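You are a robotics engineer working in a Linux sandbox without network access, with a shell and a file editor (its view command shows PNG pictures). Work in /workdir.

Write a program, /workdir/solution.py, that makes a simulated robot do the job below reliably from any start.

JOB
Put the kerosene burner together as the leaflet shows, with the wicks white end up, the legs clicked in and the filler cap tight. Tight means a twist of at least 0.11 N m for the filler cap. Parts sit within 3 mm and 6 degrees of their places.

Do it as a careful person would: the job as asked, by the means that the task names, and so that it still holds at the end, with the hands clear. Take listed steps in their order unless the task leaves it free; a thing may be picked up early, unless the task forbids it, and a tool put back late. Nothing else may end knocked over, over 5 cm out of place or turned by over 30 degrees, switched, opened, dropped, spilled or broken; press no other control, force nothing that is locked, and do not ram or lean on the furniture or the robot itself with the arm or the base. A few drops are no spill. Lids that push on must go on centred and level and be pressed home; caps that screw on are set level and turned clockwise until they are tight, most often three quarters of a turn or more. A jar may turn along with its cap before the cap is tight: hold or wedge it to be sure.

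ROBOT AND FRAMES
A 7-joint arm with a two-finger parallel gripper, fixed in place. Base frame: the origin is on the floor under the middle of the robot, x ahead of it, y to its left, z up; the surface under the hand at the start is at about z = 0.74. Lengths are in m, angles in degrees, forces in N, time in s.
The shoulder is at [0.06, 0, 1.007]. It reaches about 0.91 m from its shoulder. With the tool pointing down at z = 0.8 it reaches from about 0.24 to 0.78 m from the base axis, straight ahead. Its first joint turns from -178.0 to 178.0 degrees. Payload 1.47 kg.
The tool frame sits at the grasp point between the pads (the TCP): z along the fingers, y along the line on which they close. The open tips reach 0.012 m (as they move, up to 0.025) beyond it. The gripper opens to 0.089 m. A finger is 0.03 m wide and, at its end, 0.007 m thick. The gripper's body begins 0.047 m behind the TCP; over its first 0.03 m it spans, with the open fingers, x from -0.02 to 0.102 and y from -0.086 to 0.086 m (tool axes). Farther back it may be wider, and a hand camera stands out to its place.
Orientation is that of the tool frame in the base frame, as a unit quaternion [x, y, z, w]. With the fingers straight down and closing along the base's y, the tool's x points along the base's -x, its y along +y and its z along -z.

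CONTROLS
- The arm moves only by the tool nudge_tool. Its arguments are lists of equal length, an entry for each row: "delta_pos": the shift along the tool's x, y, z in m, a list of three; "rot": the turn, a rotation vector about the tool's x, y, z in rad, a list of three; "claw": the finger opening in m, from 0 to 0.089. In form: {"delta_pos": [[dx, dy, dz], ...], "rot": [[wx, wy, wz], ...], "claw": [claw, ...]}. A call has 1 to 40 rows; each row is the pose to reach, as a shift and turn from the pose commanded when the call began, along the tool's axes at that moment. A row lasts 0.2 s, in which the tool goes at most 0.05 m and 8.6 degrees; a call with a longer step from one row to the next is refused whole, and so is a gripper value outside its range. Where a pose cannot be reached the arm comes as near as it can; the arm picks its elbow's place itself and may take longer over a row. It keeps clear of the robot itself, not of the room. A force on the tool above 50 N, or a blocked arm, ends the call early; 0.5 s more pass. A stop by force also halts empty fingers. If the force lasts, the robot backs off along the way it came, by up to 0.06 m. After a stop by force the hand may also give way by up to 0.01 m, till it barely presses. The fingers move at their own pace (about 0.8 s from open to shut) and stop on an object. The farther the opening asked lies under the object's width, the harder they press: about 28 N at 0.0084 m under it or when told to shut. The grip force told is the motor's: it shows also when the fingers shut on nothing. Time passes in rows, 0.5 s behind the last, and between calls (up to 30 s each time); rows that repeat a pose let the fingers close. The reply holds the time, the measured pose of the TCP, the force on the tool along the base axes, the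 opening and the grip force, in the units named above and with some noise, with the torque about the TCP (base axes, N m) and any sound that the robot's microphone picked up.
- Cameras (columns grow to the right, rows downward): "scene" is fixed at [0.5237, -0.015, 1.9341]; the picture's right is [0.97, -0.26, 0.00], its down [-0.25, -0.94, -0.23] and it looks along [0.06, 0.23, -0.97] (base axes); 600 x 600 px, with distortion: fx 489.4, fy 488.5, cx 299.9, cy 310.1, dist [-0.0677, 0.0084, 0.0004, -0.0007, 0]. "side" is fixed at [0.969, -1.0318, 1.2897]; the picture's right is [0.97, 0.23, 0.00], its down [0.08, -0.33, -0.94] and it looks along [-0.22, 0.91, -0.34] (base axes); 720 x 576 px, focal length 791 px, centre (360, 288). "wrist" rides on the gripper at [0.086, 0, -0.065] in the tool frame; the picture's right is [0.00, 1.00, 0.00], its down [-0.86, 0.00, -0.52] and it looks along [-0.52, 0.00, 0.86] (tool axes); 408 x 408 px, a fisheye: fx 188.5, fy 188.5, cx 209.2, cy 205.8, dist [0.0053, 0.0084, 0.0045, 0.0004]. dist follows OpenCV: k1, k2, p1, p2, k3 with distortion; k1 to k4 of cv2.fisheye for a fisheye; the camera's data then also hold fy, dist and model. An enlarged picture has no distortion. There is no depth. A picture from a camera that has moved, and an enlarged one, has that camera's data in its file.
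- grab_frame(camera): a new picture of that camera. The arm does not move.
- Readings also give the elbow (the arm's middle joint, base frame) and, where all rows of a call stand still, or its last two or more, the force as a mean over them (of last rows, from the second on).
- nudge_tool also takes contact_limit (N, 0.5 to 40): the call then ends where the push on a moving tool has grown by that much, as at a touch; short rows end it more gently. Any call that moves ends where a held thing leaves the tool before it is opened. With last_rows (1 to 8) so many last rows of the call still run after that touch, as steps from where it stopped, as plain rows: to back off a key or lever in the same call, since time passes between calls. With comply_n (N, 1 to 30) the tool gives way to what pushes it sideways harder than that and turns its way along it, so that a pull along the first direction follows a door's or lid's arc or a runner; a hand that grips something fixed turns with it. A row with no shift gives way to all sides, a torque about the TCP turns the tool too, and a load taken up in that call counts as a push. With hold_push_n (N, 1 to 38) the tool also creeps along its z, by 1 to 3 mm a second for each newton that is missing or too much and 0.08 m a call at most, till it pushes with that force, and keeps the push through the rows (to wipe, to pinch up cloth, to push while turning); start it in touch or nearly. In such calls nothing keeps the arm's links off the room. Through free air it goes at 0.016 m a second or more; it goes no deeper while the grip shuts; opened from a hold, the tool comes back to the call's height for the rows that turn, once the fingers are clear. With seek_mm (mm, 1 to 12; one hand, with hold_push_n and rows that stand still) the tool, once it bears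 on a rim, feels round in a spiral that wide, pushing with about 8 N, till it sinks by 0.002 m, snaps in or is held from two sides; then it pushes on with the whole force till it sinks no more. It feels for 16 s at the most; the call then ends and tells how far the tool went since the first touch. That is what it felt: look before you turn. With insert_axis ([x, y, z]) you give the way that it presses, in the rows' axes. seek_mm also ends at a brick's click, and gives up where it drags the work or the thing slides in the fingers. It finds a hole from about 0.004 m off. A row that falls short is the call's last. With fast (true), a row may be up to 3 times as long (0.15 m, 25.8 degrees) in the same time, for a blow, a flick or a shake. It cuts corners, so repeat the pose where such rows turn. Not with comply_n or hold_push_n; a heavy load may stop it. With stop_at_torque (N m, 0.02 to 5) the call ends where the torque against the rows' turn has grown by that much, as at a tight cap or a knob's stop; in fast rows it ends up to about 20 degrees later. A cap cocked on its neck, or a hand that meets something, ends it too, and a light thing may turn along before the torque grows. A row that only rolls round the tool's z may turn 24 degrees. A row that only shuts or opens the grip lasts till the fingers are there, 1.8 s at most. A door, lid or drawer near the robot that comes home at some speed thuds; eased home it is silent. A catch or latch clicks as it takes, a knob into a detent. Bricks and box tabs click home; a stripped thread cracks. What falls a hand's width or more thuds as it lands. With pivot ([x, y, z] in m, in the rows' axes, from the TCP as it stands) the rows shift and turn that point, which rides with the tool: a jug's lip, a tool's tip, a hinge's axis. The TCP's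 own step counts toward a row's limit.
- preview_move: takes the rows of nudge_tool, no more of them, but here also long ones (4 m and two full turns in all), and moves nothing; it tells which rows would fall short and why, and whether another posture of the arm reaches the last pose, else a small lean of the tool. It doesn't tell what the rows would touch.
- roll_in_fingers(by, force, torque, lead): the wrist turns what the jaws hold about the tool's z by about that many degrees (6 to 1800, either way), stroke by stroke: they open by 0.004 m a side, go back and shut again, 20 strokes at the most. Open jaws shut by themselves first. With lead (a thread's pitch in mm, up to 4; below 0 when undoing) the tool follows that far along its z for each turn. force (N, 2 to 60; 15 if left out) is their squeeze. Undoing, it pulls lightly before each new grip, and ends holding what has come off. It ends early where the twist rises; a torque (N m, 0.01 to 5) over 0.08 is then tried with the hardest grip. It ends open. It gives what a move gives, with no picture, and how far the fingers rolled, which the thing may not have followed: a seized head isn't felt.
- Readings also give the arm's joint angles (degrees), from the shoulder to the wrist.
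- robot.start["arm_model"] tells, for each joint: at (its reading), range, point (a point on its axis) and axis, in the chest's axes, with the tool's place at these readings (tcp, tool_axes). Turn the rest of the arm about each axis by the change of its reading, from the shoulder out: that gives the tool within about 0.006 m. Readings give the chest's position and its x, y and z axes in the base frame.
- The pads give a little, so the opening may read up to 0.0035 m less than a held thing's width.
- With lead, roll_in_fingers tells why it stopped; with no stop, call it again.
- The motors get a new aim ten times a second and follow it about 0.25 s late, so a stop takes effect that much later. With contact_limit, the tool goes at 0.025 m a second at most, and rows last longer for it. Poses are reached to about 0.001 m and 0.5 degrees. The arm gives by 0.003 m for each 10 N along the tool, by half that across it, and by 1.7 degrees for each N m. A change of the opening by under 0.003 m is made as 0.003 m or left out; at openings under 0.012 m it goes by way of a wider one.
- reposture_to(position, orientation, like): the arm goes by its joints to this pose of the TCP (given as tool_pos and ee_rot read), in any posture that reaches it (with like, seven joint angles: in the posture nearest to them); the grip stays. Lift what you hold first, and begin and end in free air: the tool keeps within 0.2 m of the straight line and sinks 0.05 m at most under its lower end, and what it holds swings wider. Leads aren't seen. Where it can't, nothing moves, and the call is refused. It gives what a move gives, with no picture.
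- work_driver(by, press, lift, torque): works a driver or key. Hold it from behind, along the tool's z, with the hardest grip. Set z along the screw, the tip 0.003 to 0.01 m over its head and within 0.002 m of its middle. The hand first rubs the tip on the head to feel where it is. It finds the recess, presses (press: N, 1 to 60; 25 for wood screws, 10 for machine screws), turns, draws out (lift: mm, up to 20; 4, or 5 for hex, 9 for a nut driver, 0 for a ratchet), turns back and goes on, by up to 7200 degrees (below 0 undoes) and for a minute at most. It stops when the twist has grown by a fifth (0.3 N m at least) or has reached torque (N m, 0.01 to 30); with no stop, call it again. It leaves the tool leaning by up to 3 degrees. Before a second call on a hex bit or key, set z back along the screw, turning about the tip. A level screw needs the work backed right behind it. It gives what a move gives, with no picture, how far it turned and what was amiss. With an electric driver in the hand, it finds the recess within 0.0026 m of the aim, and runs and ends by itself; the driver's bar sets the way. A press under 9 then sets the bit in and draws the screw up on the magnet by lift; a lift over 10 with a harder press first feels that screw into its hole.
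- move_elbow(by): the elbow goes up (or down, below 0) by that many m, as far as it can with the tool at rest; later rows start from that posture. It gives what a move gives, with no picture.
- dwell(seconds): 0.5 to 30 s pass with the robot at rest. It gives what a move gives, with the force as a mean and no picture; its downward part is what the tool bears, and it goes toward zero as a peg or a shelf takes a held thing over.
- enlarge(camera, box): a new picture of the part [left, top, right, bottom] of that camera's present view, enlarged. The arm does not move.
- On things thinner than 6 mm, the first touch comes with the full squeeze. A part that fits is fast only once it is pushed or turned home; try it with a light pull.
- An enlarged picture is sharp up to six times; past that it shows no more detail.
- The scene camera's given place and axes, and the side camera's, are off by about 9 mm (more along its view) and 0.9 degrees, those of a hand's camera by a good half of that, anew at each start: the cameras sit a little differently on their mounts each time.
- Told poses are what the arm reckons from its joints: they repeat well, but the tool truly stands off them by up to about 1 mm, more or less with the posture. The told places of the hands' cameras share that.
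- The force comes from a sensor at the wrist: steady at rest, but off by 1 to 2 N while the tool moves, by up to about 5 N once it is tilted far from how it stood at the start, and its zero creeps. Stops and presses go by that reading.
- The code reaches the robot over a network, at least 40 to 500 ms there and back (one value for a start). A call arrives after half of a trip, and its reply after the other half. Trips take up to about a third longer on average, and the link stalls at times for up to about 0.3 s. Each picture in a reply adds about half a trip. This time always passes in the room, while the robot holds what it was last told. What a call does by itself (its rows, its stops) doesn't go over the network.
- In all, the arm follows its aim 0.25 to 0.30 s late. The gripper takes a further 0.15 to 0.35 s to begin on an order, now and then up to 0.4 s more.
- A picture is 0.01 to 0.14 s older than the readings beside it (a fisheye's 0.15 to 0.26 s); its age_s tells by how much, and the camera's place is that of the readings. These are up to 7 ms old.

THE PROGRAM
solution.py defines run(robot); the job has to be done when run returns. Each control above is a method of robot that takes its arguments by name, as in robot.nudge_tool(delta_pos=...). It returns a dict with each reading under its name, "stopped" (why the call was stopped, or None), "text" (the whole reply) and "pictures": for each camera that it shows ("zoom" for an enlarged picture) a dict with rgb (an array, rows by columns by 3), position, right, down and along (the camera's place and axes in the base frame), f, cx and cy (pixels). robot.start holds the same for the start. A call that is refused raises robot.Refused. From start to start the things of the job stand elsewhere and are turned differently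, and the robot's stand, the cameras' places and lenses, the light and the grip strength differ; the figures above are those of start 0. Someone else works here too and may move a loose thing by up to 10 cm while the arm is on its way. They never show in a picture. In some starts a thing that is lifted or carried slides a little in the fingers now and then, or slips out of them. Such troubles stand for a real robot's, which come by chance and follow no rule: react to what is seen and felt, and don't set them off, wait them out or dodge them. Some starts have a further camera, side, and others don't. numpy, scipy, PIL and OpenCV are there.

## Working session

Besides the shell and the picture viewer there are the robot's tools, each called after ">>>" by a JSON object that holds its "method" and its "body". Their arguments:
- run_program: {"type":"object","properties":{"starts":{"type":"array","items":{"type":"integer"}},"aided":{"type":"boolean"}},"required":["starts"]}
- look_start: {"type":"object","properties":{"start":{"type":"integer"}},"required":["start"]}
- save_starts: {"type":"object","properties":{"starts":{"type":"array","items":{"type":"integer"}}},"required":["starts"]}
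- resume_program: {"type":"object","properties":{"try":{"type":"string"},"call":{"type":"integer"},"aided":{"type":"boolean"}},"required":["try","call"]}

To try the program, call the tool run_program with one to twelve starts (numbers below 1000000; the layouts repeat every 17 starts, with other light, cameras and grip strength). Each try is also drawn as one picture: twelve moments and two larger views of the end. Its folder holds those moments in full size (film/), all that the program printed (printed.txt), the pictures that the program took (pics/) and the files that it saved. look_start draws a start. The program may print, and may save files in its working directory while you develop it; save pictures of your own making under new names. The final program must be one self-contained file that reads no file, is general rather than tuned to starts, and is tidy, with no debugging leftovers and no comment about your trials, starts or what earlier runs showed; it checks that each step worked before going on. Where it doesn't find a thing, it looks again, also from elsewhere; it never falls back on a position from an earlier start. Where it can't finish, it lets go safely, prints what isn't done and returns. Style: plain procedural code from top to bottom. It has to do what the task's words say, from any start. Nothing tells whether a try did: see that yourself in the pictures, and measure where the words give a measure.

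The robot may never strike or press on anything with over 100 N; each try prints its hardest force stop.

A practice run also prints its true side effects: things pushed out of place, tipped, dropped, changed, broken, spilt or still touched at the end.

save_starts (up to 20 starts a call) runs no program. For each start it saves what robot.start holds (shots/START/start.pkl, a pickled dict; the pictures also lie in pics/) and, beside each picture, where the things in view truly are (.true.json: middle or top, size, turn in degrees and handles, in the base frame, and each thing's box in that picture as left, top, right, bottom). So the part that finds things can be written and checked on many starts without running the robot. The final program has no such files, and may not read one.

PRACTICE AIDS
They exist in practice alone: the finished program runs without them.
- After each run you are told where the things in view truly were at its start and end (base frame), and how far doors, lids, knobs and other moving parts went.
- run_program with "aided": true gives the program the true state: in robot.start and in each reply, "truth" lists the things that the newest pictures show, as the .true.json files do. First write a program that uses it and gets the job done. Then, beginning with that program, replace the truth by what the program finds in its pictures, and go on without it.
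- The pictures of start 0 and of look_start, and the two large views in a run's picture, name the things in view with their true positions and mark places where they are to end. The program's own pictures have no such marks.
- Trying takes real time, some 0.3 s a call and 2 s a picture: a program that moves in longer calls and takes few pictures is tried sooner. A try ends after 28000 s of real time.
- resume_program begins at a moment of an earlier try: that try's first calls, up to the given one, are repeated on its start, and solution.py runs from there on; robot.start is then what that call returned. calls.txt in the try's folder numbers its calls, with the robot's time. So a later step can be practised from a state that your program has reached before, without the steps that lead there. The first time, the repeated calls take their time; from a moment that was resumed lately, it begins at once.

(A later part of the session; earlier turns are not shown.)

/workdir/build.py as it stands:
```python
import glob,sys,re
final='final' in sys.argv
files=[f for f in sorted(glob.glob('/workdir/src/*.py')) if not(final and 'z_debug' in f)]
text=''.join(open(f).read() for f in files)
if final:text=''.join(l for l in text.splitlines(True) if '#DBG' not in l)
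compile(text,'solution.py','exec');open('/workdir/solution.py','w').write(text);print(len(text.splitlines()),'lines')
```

View /workdir/v/a.png

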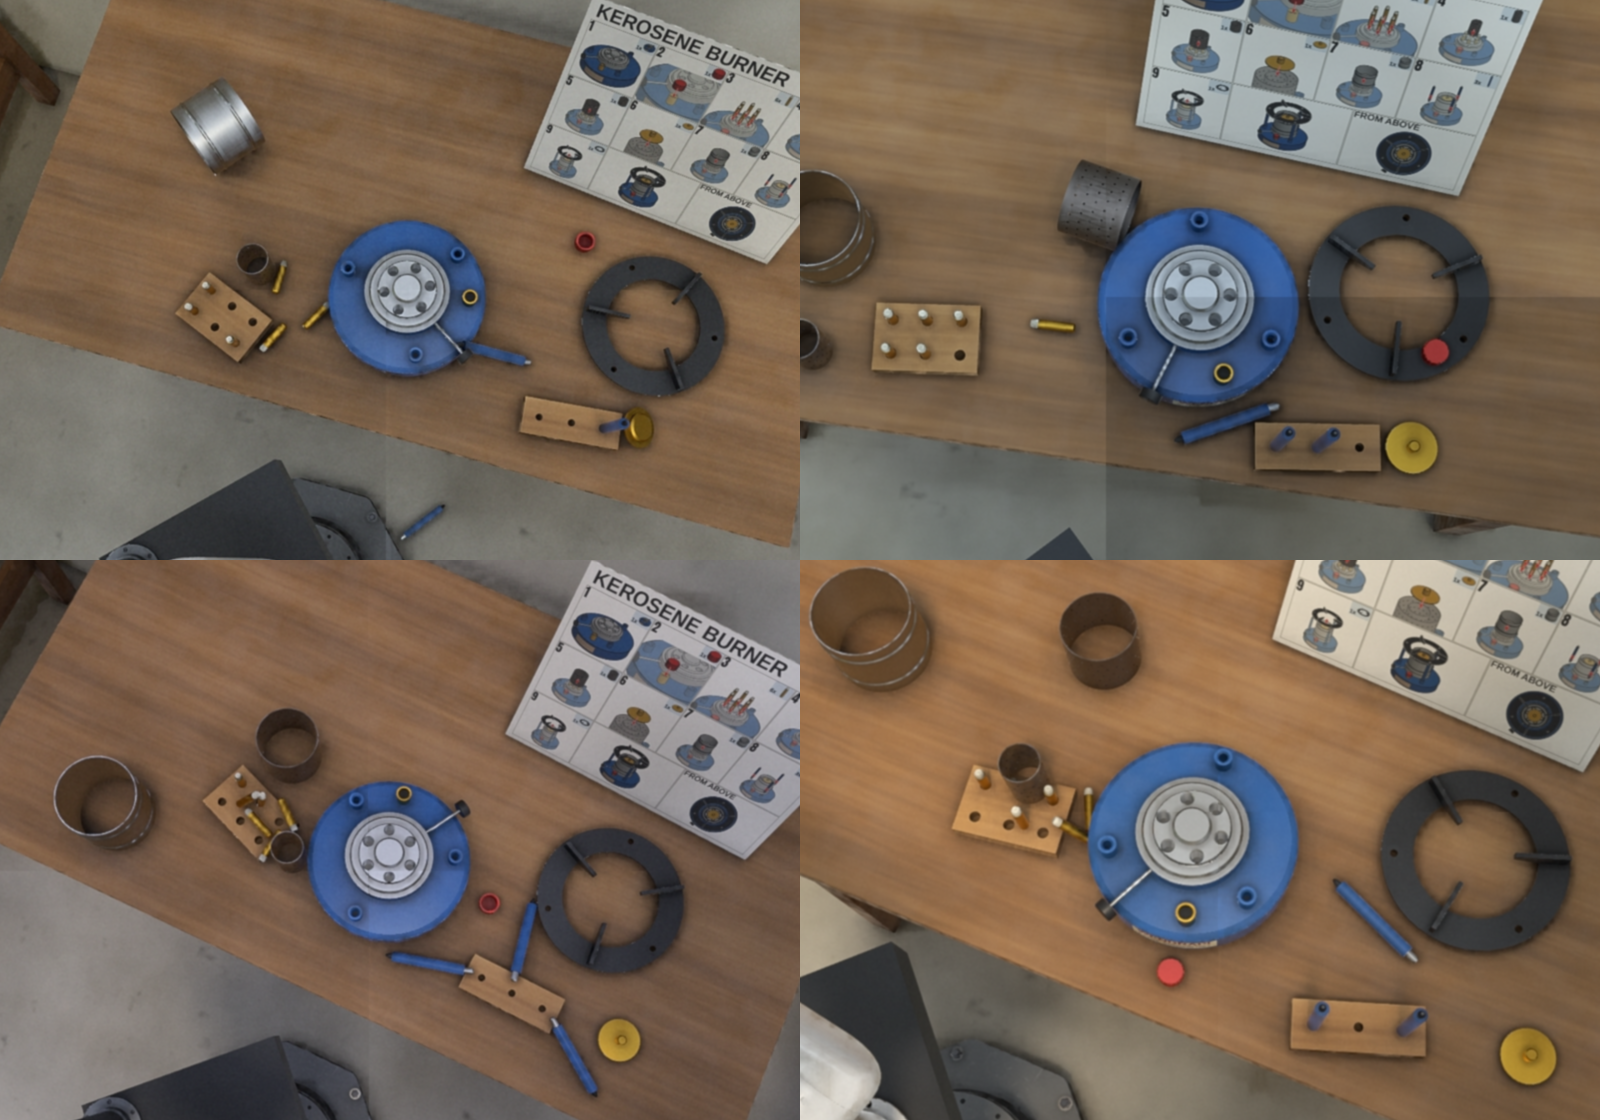

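```bash
cd /workdir && python3 build.py && wc -l solution.py src/*.py
```

```text
1614 lines
  1614 solution.py
    95 src/a_head.py
   155 src/b_shapes.py
   377 src/c_vision.py
   246 src/d_motion.py
   168 src/e_plan.py
   209 src/f_find.py
   325 src/g_steps.py
    39 src/z_debug.py
  3228 total
```

```bash
cd /workdir && cat src/a_head.py src/b_shapes.py src/c_vision.py
```

```text
"""Puts the kerosene burner together in the leaflet's order.

The scene camera gives the rough places. The hand camera, calibrated on the tank,
measures each part on the table, in the fingers and on its seat by fitting the
part's outline to the picture. Lengths are in m, angles in rad, poses are 4 x 4.
"""
import pickle, os  #DBG
from functools import lru_cache
from types import SimpleNamespace as Bag

import cv2
import numpy as np
from scipy.optimize import least_squares
from scipy.spatial.transform import Rotation

DEG = np.pi / 180
UP = np.array([0.0, 0.0, 1.0])
SHOULDER = np.array([0.06, 0.0, 1.007])
TABLE_HEIGHT = 0.74

S = Bag()  # the robot and all that is known of the room; filled by run()


class Mishap(Exception):
    """A step did not go as meant and has to be begun again."""


# ---------------------------------------------------------------- geometry

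def turn(vector):
    return Rotation.from_rotvec(vector).as_matrix()


def turn_vector(axes):
    return Rotation.from_matrix(axes).as_rotvec()


def pose(position=(0, 0, 0), axes=np.eye(3)):
    matrix = np.eye(4)
    matrix[:3, :3], matrix[:3, 3] = axes, position
    return matrix


def upright(x, y, z, yaw=0.0):
    return pose((x, y, z), turn(yaw * UP))


def raised(frame, by):
    return pose(frame[:3, 3] + by * UP, frame[:3, :3])


def carry_points(frame, points):
    return np.asarray(points) @ frame[:3, :3].T + frame[:3, 3]


def inverse(frame):
    return np.linalg.inv(frame)


def wrap(angle):
    return (angle + np.pi) % (2 * np.pi) - np.pi


def polar(radius, angle):
    return radius * np.cos(angle), radius * np.sin(angle)


def bearing(point):
    return np.arctan2(point[1] - SHOULDER[1], point[0] - SHOULDER[0])


def yaw_of(frame):
    return np.arctan2(frame[1, 0], frame[0, 0])


def tilt_of(frame):
    return np.arccos(np.clip(frame[2, 2], -1, 1))


def apart(first, second):
    """Distance between two poses, seen from above."""
    return np.linalg.norm(first[:2, 3] - second[:2, 3])


def slid(old, new):
    """The old pose, shifted and turned on the table as far as the new one is."""
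    spin = turn_vector(new[:3, :3] @ old[:3, :3].T)[2]
    return pose((*new[:2, 3], old[2, 3]), turn(spin * UP) @ old[:3, :3])


def circle(radius, count, x=0.0, y=0.0, z=0.0):
    dx, dy = polar(radius, (np.arange(count) + 0.5) * 2 * np.pi / count)
    return np.column_stack([x + dx, y + dy, np.full(count, z)])


# ---------------------------------------------------------------- the things
# Each shape has its origin in the middle of its foot.
#   drums:  solid bodies (x, y, inner radius, outer radius, low, high)
#   rims:   circular edges (x, y, z, radius, half width of a thin wall or 0)
#   flanks: outlines of cylinders (x, y, radius, low, high)
#   bars:   straight edges (from, to)
#   marks:  what to expect in a picture (feature, points, weight); enough: the score that counts as seen
#   skin:   the colours of its surface (feature, points)
#   foot:   how high it stands over the table in its holder

HOLES = [polar(0.0345, 60 * k * DEG) for k in range(6)]
SOCKETS = [polar(0.097, (90 + 120 * k) * DEG) for k in range(3)]
NECK = polar(0.095, -73 * DEG)
FINS = [(30 + 120 * k) * DEG for k in range(3)]
HOLDER_TOP = 0.019


def shape(drums, marks, enough, rims=(), flanks=(), bars=(), skin=(), foot=0.0, yaws=(0.0,), grid=0.002):
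    drums = np.array(drums, float)
    return Bag(drums=drums, rims=rims, flanks=flanks, bars=bars, marks=marks, enough=enough, skin=skin,
               foot=foot, yaws=yaws, grid=grid, height=drums[:, 5].max(),
               radius=(np.hypot(drums[:, 0], drums[:, 1]) + drums[:, 3]).max())


def spots(places, z):
    return np.array([(x, y, z) for x, y in places])


def axis_points(low, high, count):
    return np.linspace(low * UP, high * UP, count)


def sleeve(radius, low, high):
    return np.concatenate([circle(radius, 12, z=z) for z in np.linspace(low, high, 8)])


def tube_shape(inner, outer, height):
    middle, count = (inner + outer) / 2, int(outer * 1200)
    return shape(
        drums=[(0, 0, inner, outer, 0, height)],
        rims=[(0, 0, height, middle, (outer - inner) / 2), (0, 0, 0, inner, 0), (0, 0, 0, outer, 0)],
        flanks=[(0, 0, outer, 0.004, height - 0.004)],
        marks=[('ridge', circle(middle, count, z=height), 1.0),
               ('ridge', circle(middle - 0.007, count // 2, z=height), -0.5),
               ('dark', circle(middle, count // 2, z=height / 2), 0.6),
               ('dark', circle(middle + 0.022, count // 2, z=height / 2), -0.4)],
        enough=0.5, grid=0.0015)


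def tank_shape():
    steps = [(0.0191, 0.097), (0.0427, 0.090), (0.0544, 0.084), (0.064, 0.078), (0.1112, 0.058)]
    rod = [polar(r, 240 * DEG) for r in (0.075, 0.09, 0.105)]
    return shape(
        drums=[(0, 0, 0, r, 0, z) for r, z in steps + [(0.1205, 0.046)]]
        + [(x, y, 0, 0.0105, 0.058, 0.075) for x, y in SOCKETS]
        + [(*NECK, 0, 0.0111, 0.058, 0.078), (*polar(0.123, 240 * DEG), 0, 0.012, 0.058, 0.082)],
        rims=[(0, 0, z, r, 0) for r, z in steps[:4]] + [(0, 0, 0.046, 0.1207, 0)]
        + [(x, y, 0.090, 0.008, 0) for x, y in HOLES]
        + [(x, y, 0.075, r, 0) for x, y in SOCKETS for r in (0.0105, 0.0071)]
        + [(*NECK, 0.078, r, 0) for r in (0.0111, 0.0083)],
        marks=[('blue', circle(0.114, 24, z=0.055), 1.0), ('blue', circle(0.082, 12, z=0.058), 0.5),
               ('blue', circle(0.058, 18, z=0.08), -1.0), ('blue', circle(0.128, 24, z=0.046), -0.5),
               ('fitting', circle(0.0097, 8, *NECK, z=0.078), 0.5), ('blue', spots(rod, 0.07), -0.1),
               ('pit', spots(HOLES, 0.088), 0.2), ('pit', spots(SOCKETS, 0.074), 0.2)],
        enough=1.0, yaws=np.arange(0, 360, 3) * DEG)


def ring_shape():
    bars = []
    for angle in FINS:
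        along, across = np.array([*polar(1, angle), 0]), np.array([*polar(0.003, angle + 90 * DEG), 0])
        bars += [(0.046 * along + side + 0.032 * UP, 0.104 * along + side + 0.032 * UP)
                 for side in (across, -across)]
    tips = [polar(r, angle) for angle in FINS for r in (0.048, 0.056, 0.064)]
    return shape(
        drums=[(0, 0, 0.0736, 0.1117, 0.006, 0.012)]
        + [(*polar(r, angle), 0, 0.0035, 0.012, 0.032) for angle in FINS for r in np.arange(0.045, 0.106, 0.01)],
        rims=[(0, 0, 0.012, 0.1117, 0), (0, 0, 0.012, 0.0736, 0)] + [(x, y, 0.012, 0.0045, 0) for x, y in SOCKETS],
        bars=bars,
        marks=[('grey', circle(0.107, 18, z=0.012), 0.5), ('grey', circle(0.078, 18, z=0.012), 0.5),
               ('wood', circle(0.118, 18, z=0.01), 0.4), ('wood', circle(0.067, 18, z=0.01), 0.4),
               ('grey', spots(tips, 0.028), 0.3)],
        enough=1.45, yaws=np.arange(0, 120, 3) * DEG)


SHAPES = {
    'tank': tank_shape(),
    'cap': shape(
        drums=[(0, 0, 0, 0.015, 0, 0.016)],
        rims=[(0, 0, 0.0155, 0.0146, 0), (0, 0, 0, 0.015, 0)], flanks=[(0, 0, 0.015, 0.002, 0.014)],
        marks=[('red', circle(0.011, 12, z=0.016), 1.0), ('red', circle(0.021, 12, z=0.012), -0.7)], enough=0.5),
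    'wick': shape(
        drums=[(0, 0, 0, 0.0059, 0, 0.046), (0, 0, 0, 0.005, 0.046, 0.055)],
        rims=[(0, 0, 0.055, 0.004, 0), (0, 0, 0.046, 0.0054, 0), (0, 0, 0.001, 0.0057, 0)],
        flanks=[(0, 0, 0.0059, 0.003, 0.045), (0, 0, 0.0052, 0.048, 0.052)],
        marks=[('white', circle(0.002, 4, z=0.053), 1.0), ('white', circle(0.013, 8, z=0.051), -1.0),
               ('brass', axis_points(0.02, 0.04, 3), 0.5), ('cool', circle(0.014, 8, z=0.016), -0.5)],
        skin=[('brass', sleeve(0.0059, 0.003, 0.043)), ('pale', sleeve(0.005, 0.049, 0.055))],
        enough=0.6, foot=0.004, grid=0.0015),
    'inner': tube_shape(0.0227, 0.0239, 0.070),
    'outer': tube_shape(0.0451, 0.0464, 0.076),
    'spreader': shape(
        drums=[(0, 0, 0, 0.031, 0.006, 0.0085), (0, 0, 0, 0.007, 0.0085, 0.023)],
        rims=[(0, 0, 0.0085, 0.031, 0), (0, 0, 0.0222, 0.0066, 0)], flanks=[(0, 0, 0.007, 0.012, 0.021)],
        marks=[('yellow', circle(0.027, 16, z=0.009), 0.7), ('yellow', circle(0.015, 8, z=0.01), 0.3),
               ('yellow', circle(0.036, 16, z=0.008), -0.7)], enough=0.55),
    'jacket': tube_shape(0.0576, 0.0589, 0.096),
    'leg': shape(
        drums=[(0, 0, 0, 0.005, 0, 0.0133), (0, 0, 0, 0.0075, 0.0133, 0.1233), (0, 0, 0, 0.0039, 0.1233, 0.13),
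               (0, 0, 0, 0.002, 0.13, 0.135)],
        rims=[(0, 0, 0.1233, 0.0075, 0), (0, 0, 0.1233, 0.0039, 0), (0, 0, 0.0133, 0.0075, 0)],
        flanks=[(0, 0, 0.0075, 0.016, 0.121), (0, 0, 0.005, 0.003, 0.012), (0, 0, 0.0039, 0.125, 0.129)],
        marks=[('cool', axis_points(0.016, 0.11, 8), 1.0), ('blue', circle(0.0058, 6, z=0.1233), 0.6),
               ('blue', circle(0.013, 8, z=0.1233), -0.6), ('cool', circle(0.014, 8, z=0.014), -1.0)],
        skin=[('pale', sleeve(0.0075, 0.016, 0.12))],
        enough=0.65, foot=0.006, grid=0.0015),
    'ring': ring_shape(),
}

# The leaflet's board: origin in the middle of its lower edge, x along it, leaning towards +y.
BOARD_HALF, BOARD_BACK, BOARD_TOP = 0.21, 0.14, 0.265
BOARD = Bag(
    marks=[('grey', np.linspace((-0.2, 0.005, 0.01), (0.2, 0.005, 0.01), 12), 1.0),
           ('wood', np.linspace((-0.2, -0.012, 0), (0.2, -0.012, 0), 12), 1.0),
           ('white', np.linspace((-0.2, 0.01, 0.02), (-0.2, 0.12, 0.23), 6), 0.5),
           ('white', np.linspace((0.2, 0.01, 0.02), (0.2, 0.12, 0.23), 6), 0.5),
           ('wood', spots([(-0.225, 0), (0.225, 0)], 0), 0.4),
           ('print', np.array([(x, 0.53 * z, z) for x in np.linspace(-0.16, 0.16, 5) for z in (0.04, 0.1, 0.16)]), 1.5)],
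    yaws=np.arange(-150, -29, 2) * DEG, foot=0.0, grid=0.006, radius=0.2)

NAMES = {'tank': 'kerosene tank', 'cap': 'filler cap', 'wick': 'wick', 'inner': 'inner flame tube',
         'outer': 'outer flame tube', 'spreader': 'flame spreader', 'jacket': 'burner jacket',
         'leg': 'burner leg', 'ring': 'pot ring'}
COUNTS = {'spreader': 1, 'cap': 1, 'ring': 1, 'jacket': 1, 'outer': 1, 'inner': 1, 'leg': 3, 'wick': 6}


def tip_depth(opening):
    """How far the finger tips stand out beyond the TCP."""
    return np.sqrt(0.055 ** 2 - (opening / 2 - 0.009) ** 2) - 0.030


def hand_boxes(opening):
    """Fingers, links and body as boxes (low corner, high corner) in the tool frame; the pads come first."""
    tip, half = tip_depth(opening), opening / 2
    boxes = []
    for wide, inner, outer, back, front in [
            (0.0155, half, half + 0.007, tip - 0.04, tip),
            (0.009, half + 0.007, half + 0.013, tip - 0.04, tip - 0.006),
            (0.015, half, half + 0.02, tip - 0.055, tip - 0.036),
            (0.015, half * 0.6, 0.053 + 0.75 * half, -0.09, tip - 0.055)]:
        boxes += [((-wide, inner, back), (wide, outer, front)), ((-wide, -outer, back), (wide, -inner, front))]
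    return np.array(boxes + [((-0.025, -0.052, -0.09), (0.025, 0.052, -0.047)),
                             ((-0.052, -0.052, -0.16), (0.04, 0.052, -0.08))])


# ---------------------------------------------------------------- pictures

TINTS = {'wood': (0, 0), 'grey': (-0.27, 0.32), 'blue': (-0.6, 0.7), 'yellow': (-0.03, -0.62), 'red': (0.52, 0.3)}


def view_of(picture, tool=None, opening=0.0):
    """A pinhole view. With a tool pose it is the hand camera's, corrected for how that sits on its mount."""
    axes = turn(turn_vector(np.column_stack([picture['right'], picture['down'], picture['along']])))
    view = Bag(told=pose(picture['position'], axes), f=picture['f'], tool=tool, opening=opening, maps={},
               centre=np.array([picture['cx'], picture['cy']]) - 0.5,
               image=cv2.GaussianBlur(picture['rgb'].astype(np.float32), (0, 0), 0.8))
    view.tones = 20 * np.sqrt(view.image + 10)
    view.frame = view.told if tool is None else view.told @ S.mount
    return view


def project(view, points, frame=None):
    frame = view.frame if frame is None else frame
    local = (points - frame[:3, 3]) @ frame[:3, :3]
    depth = np.maximum(local[:, 2], 0.01)
    return local[:, :2] / depth[:, None] * view.f + view.centre, depth


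def tints(image):
    """Red over green, blue over green and lightness, all as logarithms."""
    log = np.log(image + 4)
    return np.dstack([log[..., 0] - log[..., 1], log[..., 2] - log[..., 1], log.mean(axis=2)])


def table_tint(view):
    tint = tints(view.image[::3, ::3]).reshape(-1, 3)
    warmth = tint[:, 0] - tint[:, 1]
    wood = tint[(warmth > 0.35) & (warmth < 0.85) & (tint[:, 0] > 0.08)]
    return np.median(wood, axis=0) if len(wood) > 50 else np.array([0.27, -0.3, 4.5])


def feature(view, name, pixels_per_mm=1.0):
    """How much each pixel looks like a colour or a small feature, from 0 to 1."""
    def lens(mm):
        return cv2.getStructuringElement(cv2.MORPH_ELLIPSE, (2 * int(mm * pixels_per_mm / 2 + 1) + 1,) * 2)

    maps = view.maps
    if not maps:
        base = table_tint(view)
        if view.tool is not None and S.hand_tint is not None:
            base[:2] = S.hand_tint
        tint = tints(view.image) - base.astype(np.float32)
        misfit = np.array([(tint[..., 0] - a) ** 2 + (tint[..., 1] - b) ** 2 for a, b in TINTS.values()])
        likeness = np.exp((misfit.min(axis=0) - misfit) / 0.06)
        maps.update(zip(TINTS, likeness / likeness.sum(axis=0)), light=np.ascontiguousarray(tint[..., 2]))
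        maps['dark'] = np.clip(-maps['light'] / 0.6, 0, 1) * (1 - maps['blue'])
        maps['white'] = maps['grey'] * np.clip((maps['light'] + 0.6) / 0.6, 0, 1)
        maps['cool'] = np.clip(tint[..., 1] / 0.5, 0, 1)
        maps['brass'] = np.clip(-tint[..., 1] / 0.3, 0, 1)
        maps['pale'] = np.clip(tint[..., 1] / 0.2, 0, 1)
        maps['fitting'] = np.clip(maps['yellow'] + maps['red'] + maps['wood'] * 0.7, 0, 1)
    if name == 'ridge' and name not in maps:
        maps[name] = np.clip(cv2.morphologyEx(np.log(view.image[..., 2] + 10), cv2.MORPH_TOPHAT, lens(4)) / 0.2, 0, 1)
    if name in ('pit', 'print') and name not in maps:
        maps['pit'] = np.clip(cv2.morphologyEx(maps['light'], cv2.MORPH_BLACKHAT, lens(16)) / 0.5, 0, 1)
        maps['print'] = cv2.blur(maps['pit'] * (1 - maps['wood']), lens(30).shape) * 2
    return maps[name]


def silhouette(view, points):
    mask = np.zeros(view.image.shape[:2], np.uint8)
    pixels = np.clip(project(view, points)[0], -5000, 5000)
    cv2.fillConvexPoly(mask, cv2.convexHull(pixels.astype(np.int32)), 1)
    return mask


def scan(view, model, middle, span, count=1, free=None, yaws=None):
    """The best (score, pose) pairs of a thing that stands on the table within span of middle."""
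    scale = view.f / np.linalg.norm(view.frame[:3, 3] - (middle[0], middle[1], S.table + 0.05)) / 1000
    grid, half = model.grid, int(span / model.grid)
    pad = int(max(np.hypot(p[:, 0], p[:, 1]).max() for _, p, _ in model.marks) / grid) + 2
    side, corner = 2 * half + 1, np.array(middle[:2]) - (half + pad) * grid
    lens = np.array([[view.f, 0, view.centre[0]], [0, view.f, view.centre[1]], [0, 0, 1]]) @ view.frame[:3, :3].T
    layers = {}
< truncated lines 330-350 >
... range(count):
        j, i = np.unravel_index(best.argmax(), best.shape)
        x, y = corner + (np.array([i, j]) + pad) * grid
        found.append((float(best[j, i]), upright(x, y, S.table + model.foot, float(best_yaw[j, i]))))
        cv2.circle(best, (int(i), int(j)), int(min(0.02, 2.5 * model.radius) / grid), -9, -1)
    return found


def hull_points(kind, frame):
    return carry_points(frame, np.concatenate([circle(outer + 0.004, 16, x, y, z)
                                               for x, y, _, outer, low, high in SHAPES[kind].drums
                                               for z in (low, high)]))


def board_points(frame):
    return carry_points(frame, [(side * (BOARD_HALF + 0.015), y, z) for side in (-1, 1) for y, z in
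                                ((-0.008, 0), (BOARD_BACK + 0.02, 0), (BOARD_BACK, BOARD_TOP + 0.02))])


def stitch(tiles):
    """One picture out of enlarged parts of the same camera's view."""
    f = min(tile['f'] for tile in tiles)
    corners = np.array([(np.array(edge) - (tile['cx'], tile['cy'])) * f / tile['f']
                        for tile in tiles for edge in ((0, 0), tile['rgb'].shape[1::-1])])
    centre, size = -corners.min(axis=0), np.ptp(corners, axis=0).astype(int)
    whole = np.zeros((size[1], size[0], 3), np.uint8)
    for tile in tiles:
        k = f / tile['f']
        shift = centre - 0.5 - k * (np.array([tile['cx'], tile['cy']]) - 0.5)
        cv2.warpAffine(tile['rgb'], np.array([[k, 0, shift[0]], [0, k, shift[1]]]), whole.shape[1::-1], whole,
                       cv2.INTER_CUBIC, cv2.BORDER_TRANSPARENT)
    return dict(tiles[0], rgb=whole, f=f, cx=centre[0], cy=centre[1])


def coarse(model, grid):
    return Bag(**dict(vars(model), grid=grid))


def cluster(found, count):
    """The best count of the (score, pose) pairs that stand together in one holder."""
    groups = [[pair for pair in found if apart(pair[1], frame) < 0.11][:count] for _, frame in found]
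    return max(groups, key=lambda group: sum(score for score, _ in group), default=[])


def read_overview(view, middle, counts, yaws):
    """The tank, the leaflet and the loose parts, as (kind, pose) pairs, that a view of the whole table shows."""
    tank = scan(view, coarse(SHAPES['tank'], 0.006), middle, 0.6, yaws=[0])[0][1]
    score, tank = scan(view, SHAPES['tank'], tank[:2, 3], 0.02, yaws=yaws)[0]
    if score < SHAPES['tank'].enough:
        return None, None, []
    free = 1 - silhouette(view, hull_points('tank', tank))
    board = scan(view, BOARD, tank[:2, 3], 0.6, 1, free, BOARD.yaws + bearing(tank[:2, 3]))[0][1]
    free &= 1 - silhouette(view, board_points(board))
    things = []
    for kind, count in counts.items():
        found = scan(view, SHAPES[kind], tank[:2, 3], 0.68, 2 * count, free) if count else []
        for score, frame in cluster(found, count):
            if score > 0.6 * SHAPES[kind].enough:
                things.append((kind, frame))
                free &= 1 - silhouette(view, hull_points(kind, frame))
    return tank, board, things


# ---------------------------------------------------------------- outlines

def outline(kind, frame, view):
    """Points on a thing's edges, their directions and wall half widths, in the thing's own frame."""
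    model, eye = SHAPES[kind], (inverse(frame) @ view.frame)[:3, 3]
    points, directions, walls = [], [], []

    def add(where, along, wall=0.0):
        points.append(where)
        directions.append(np.broadcast_to(along, where.shape))
        walls.append(np.full(len(where), wall))

    for x, y, z, radius, wall in model.rims:
        count = int(np.clip(radius * 1800, 20, 90))
        add(circle(radius, count, x, y, z), np.cross(UP, circle(1, count)), wall)
    for x, y, radius, low, high in model.flanks:
        spread = np.arccos(min(1, radius / max(1e-6, np.hypot(eye[0] - x, eye[1] - y))))
        for side in (spread, -spread) if spread > 0.3 else ():
            dx, dy = polar(radius, np.arctan2(eye[1] - y, eye[0] - x) + side)
            add(axis_points(low, high, int((high - low) / 0.009) + 2) + (x + dx, y + dy, 0), UP)
    for start, end in model.bars:
        add(np.linspace(start, end, 14), (end - start) / np.linalg.norm(end - start))
    return np.concatenate(points), np.concatenate(directions), np.concatenate(walls)


def hidden(points, view, things):
    """Which points the fingers or the given (kind, pose) pairs cover in a view."""
    def slab(start, ray, low, high):
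        ray = np.where(abs(ray) < 1e-9, 1e-9, ray)
        first, second = (low - start) / ray, (high - start) / ray
        return np.minimum(first, second), np.maximum(first, second)

    covered = np.zeros(len(points), bool)
    for kind, frame in things:
        start = carry_points(inverse(frame), points)[:, None]
        ray = carry_points(inverse(frame), view.frame[:3, 3]) - start
        x, y, inner, outer, low, high = SHAPES[kind].drums.T
        dx, dy = start[..., 0] - x, start[..., 1] - y
        speed = ray[..., 0] ** 2 + ray[..., 1] ** 2 + 1e-12
        nearest = -(dx * ray[..., 0] + dy * ray[..., 1]) / speed
        miss = dx ** 2 + dy ** 2 - nearest ** 2 * speed
        body = np.sqrt(np.maximum((outer - 0.0003) ** 2 - miss, 0) / speed)
        bore = np.sqrt(np.maximum((inner + 0.0008) ** 2 - miss, 0) / speed) * (inner > 0)
        enter, leave = slab(start[..., 2], ray[..., 2], low + 0.0004, high - 0.0012)
        enter = np.maximum(np.maximum(enter, nearest - body), 0)
        leave = np.minimum(np.minimum(leave, nearest + body), 1)
        covered |= ((enter < leave) & ((enter < nearest - bore) | (leave > nearest + bore))).any(axis=1)
    if view.tool is not None:
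        start = carry_points(inverse(view.tool), points)[:, None]
        ray = carry_points(inverse(view.tool), view.frame[:3, 3]) - start
        boxes = hand_boxes(view.opening)
        enter, leave = slab(start, ray, boxes[:, 0] - 0.001, boxes[:, 1] + 0.001)
        covered |= (np.maximum(enter.max(axis=2), 0) < np.minimum(leave.min(axis=2), 1)).any(axis=1)
    return covered


def edges_in_sight(view, kind, frame, others, floor):
    """The outline points that a view should show: own place, pixel, normal, wall half width, pixels per m."""
    local, directions, walls = outline(kind, frame, view)
    points = carry_points(frame, local)
    pixels, depth = project(view, points)
    along = project(view, points + directions @ frame[:3, :3].T * 1e-4)[0] - pixels
    normal = along[:, ::-1] * (1, -1) / (np.linalg.norm(along, axis=1, keepdims=True) + 1e-12)
    keep = (pixels > 5).all(axis=1) & (pixels < np.array(view.image.shape[1::-1]) - 6).all(axis=1)
    keep &= (points[:, 2] > floor) & ~hidden(points, view, [(kind, frame), *others])
    return local[keep], pixels[keep], normal[keep], walls[keep], view.f / depth[keep]


def sample(view, where):
    where = where.astype(np.float32)
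    return cv2.remap(view.tones, where[..., 0], where[..., 1], cv2.INTER_CUBIC, borderMode=cv2.BORDER_REPLICATE)


def colour_match(view, kind, frame, others, floor):
    """How well the colours on a thing's surface agree with a view, from 0 to 1."""
    shares = []
    for name, local in SHAPES[kind].skin:
        points = carry_points(frame, local)
        points = points[(points[:, 2] > floor) & ~hidden(points, view, [(kind, frame), *others])]
        if len(points) > 2:
            pixels = project(view, points)[0].astype(np.float32)
            shares.append(cv2.remap(feature(view, name), pixels[:, :1], pixels[:, 1:], cv2.INTER_LINEAR).mean())
    return float(min(shares, default=1.0))


def lattice(*ranges):
    """Every combination of the values for each of the three shifts and three turns."""
    return np.stack(np.meshgrid(*ranges), axis=-1).reshape(-1, 6).astype(float)


def search(view, kind, frame, changes, others, basis, floor):
    """Tries small changes of a pose, along and about the axes of basis; gives the few that lie best on edges."""
    local, _, normal, walls, scale = edges_in_sight(view, kind, frame, others, floor)
    if len(local) < 8:
        return []
    arms = carry_points(inverse(basis) @ frame, local)
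    moved = arms @ turn(changes[:, 3:]).transpose(0, 2, 1) + changes[:, None, :3]
    pixels = project(view, carry_points(basis, moved.reshape(-1, 3)))[0].reshape(len(changes), -1, 2)
    across = normal * np.maximum(1.2 + (walls > 0), (0.0004 + walls) * scale)[:, None]
    before, after = sample(view, pixels - across), sample(view, pixels + across)
    strength = np.linalg.norm(after - before, axis=2)
    if walls.any():
        crest = sample(view, pixels[:, walls > 0])
        rise = ((crest - before[:, walls > 0]) * (crest - after[:, walls > 0])).sum(axis=2)
        strength[:, walls > 0] = np.sqrt(np.maximum(rise, 0))
    merit, found = (strength / (strength + 12)).mean(axis=1), []
    for _ in range(3):
        best = merit.argmax()
        found.append(basis @ pose(changes[best, :3], turn(changes[best, 3:])) @ inverse(basis) @ frame)
        merit[np.linalg.norm(moved - moved[best], axis=2).max(axis=1) < 0.0018] = 0
    return found


def match_edges(view, kind, frame, others, reach, floor=0.0):
    """Seeks the picture's edge within reach (m) of each outline point that should be in sight."""
    local, pixels, normal, walls, scale = edges_in_sight(view, kind, frame, others, floor)
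    if len(local) < 8:
        return None
    step = max(0.5, np.median(scale) * 0.00012)
    window = np.maximum(reach * scale, 2.0)[:, None]
    wall = np.rint(np.maximum(walls * scale, 1.4) / step).astype(int) * (walls > 0)
    half = int(window.max() / step) + wall.max() + 3
    offsets = np.arange(-half, half + 1) * step
    where = pixels[:, None] + normal[:, None] * offsets[:, None]
    aside = normal[:, None, ::-1] * (3 * step, -3 * step)
    slope = np.gradient(sum(sample(view, where + k * aside) for k in (-1, 0, 1)), axis=1) * 2 / 3
    rows, columns = np.arange(len(pixels))[:, None], np.arange(len(offsets))
    product = (slope[rows, np.maximum(columns - wall[:, None], 0)]
               * slope[rows, np.minimum(columns + wall[:, None], len(offsets) - 1)]).sum(axis=2)
    strength = np.sqrt(np.maximum(np.where(wall[:, None] > 0, -product, product), 0))
    left, middle, right = strength[:, :-2], strength[:, 1:-1], strength[:, 2:]
    offsets = offsets[1:-1]
    merit = (np.minimum(middle, 25) * ((middle > left) & (middle >= right) & (abs(offsets) <= window))
             * np.exp(-1.2 * (offsets / window) ** 2))
    pick = (rows[:, 0], merit.argmax(axis=1))
    bend = np.minimum(left[pick] - 2 * middle[pick] + right[pick], -1e-6)
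    offset = offsets[pick[1]] + step * np.clip(0.5 * (left[pick] - right[pick]) / bend, -0.5, 0.5)
    found = (merit[pick] > 0) & (middle[pick] > 3.5)
    close = found & (abs(offset) < np.maximum(0.8, 0.0004 * scale))
    return Bag(local=local[found], pixel=(pixels + normal * offset[:, None])[found], normal=normal[found],
               weight=np.minimum(middle[pick][found] / 10, 1), support=close.sum() / (len(pixels) + 4))


def edge_misfit(view, match, frame, camera=None):
    """Distances (m) between the matched edges and the outline, and how they grow as its points move."""
    camera = view.frame if camera is None else camera
    pixels, depth = project(view, carry_points(frame, match.local), camera)
    misfit = ((pixels - match.pixel) * match.normal).sum(axis=1) * depth / view.f
    lean = ((pixels - view.centre) * match.normal).sum(axis=1) / view.f
    return misfit, np.column_stack([match.normal, -lean]) @ camera[:3, :3].T


STANDING = (0.01, 0.01, 0.0004, 0.002, 0.002, 0.2)
NEARBY = lattice(*[np.arange(-10.2, 10.3, 0.6) / 1000] * 2, 0, 0, 0, 0)


def fit(view, kind, frame, others=(), freedom=STANDING, reach=0.0016, basis=None, floor=0.0):
    """Moves a thing's pose on to its edges in a view; gives the pose and how well edges and colours agree, up to 1.

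    freedom tells how far it may shift along and turn about the axes of basis (by default its own).
    """
    start, change, freedom = frame, np.zeros(6), np.array(freedom)
    basis = frame if basis is None else basis
    for window in np.geomspace(reach, 0.0008, 4):
        match = match_edges(view, kind, frame, others, window, floor)
        if match is None or len(match.local) < 6:
            return frame, 0.0
        for _ in range(3):
            misfit, gradient = edge_misfit(view, match, frame)
            gradient = gradient @ basis[:3, :3]
            arm = carry_points(inverse(basis) @ frame, match.local) - change[:3]
            jacobian = np.hstack([gradient, np.cross(arm, gradient)])
            weight = match.weight / (1 + (4 * misfit / window) ** 2) / 0.0005 ** 2
            change -= np.linalg.solve(jacobian.T @ (jacobian * weight[:, None]) + np.diag(freedom ** -2.0),
                                      jacobian.T @ (weight * misfit) + change / freedom ** 2)
            frame = basis @ pose(change[:3], turn(change[3:])) @ inverse(basis) @ start
    match = match_edges(view, kind, frame, others, 0.0008, floor)
    return frame, match.support * min(1, 2 * colour_match(view, kind, frame, others, floor)) if match else 0.0


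def locate(view, kind, frame, changes, others=(), freedom=STANDING, basis=None, floor=0.0, doubt=0.05):
    """The best fit at a pose or near it; one away from the pose has to be better by doubt."""
    basis = frame if basis is None else basis
    best = fit(view, kind, frame, others, freedom, basis=basis, floor=floor)
    bar = best[1] + doubt
    for start in search(view, kind, frame, changes, others, basis, floor):
        option = fit(view, kind, start, others, freedom, basis=start @ inverse(frame) @ basis, floor=floor)
        if option[1] > bar:
            best, bar = option, option[1]
    return best


def calibrate(views, tanks):
    """Finds how the hand camera sits, and the tank, from its apparent pose in each of several views."""
    def unpack(x):
        return pose(x[:3], turn(x[3:6])), upright(*x[6:])

    def residuals(x):
        mount, tank = unpack(x)
        misfits = [edge_misfit(view, match, tank, view.told @ mount)[0] * np.sqrt(match.weight)
                   for view, match in zip(views, matches) if match]
        return np.concatenate(misfits + [x[:6] * (0.03, 0.03, 0.03, 0.01, 0.01, 0.01)])

    x = np.array([0, 0, 0, 0, 0, 0, *np.median([tank[:3, 3] for tank in tanks], axis=0), yaw_of(tanks[0])])
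    for window, spread in ((0.001, 0.003), (0.002, 0.0005), (0.0012, 0.0003), (0.0008, 0.0002)):
        matches = [match_edges(view, 'tank', tank, (), window) for view, tank in zip(views, tanks)]
        x = least_squares(residuals, x, loss='cauchy', f_scale=spread, x_scale=0.001, max_nfev=15).x
        mount, tank = unpack(x)
        tanks = [tank] * len(views)
        for view in views:
            view.frame = view.told @ mount
    matches = [match_edges(view, 'tank', tank, (), 0.0008) for view in views]
    return mount, tank, [match.support if match else 0.0 for match in matches]
```

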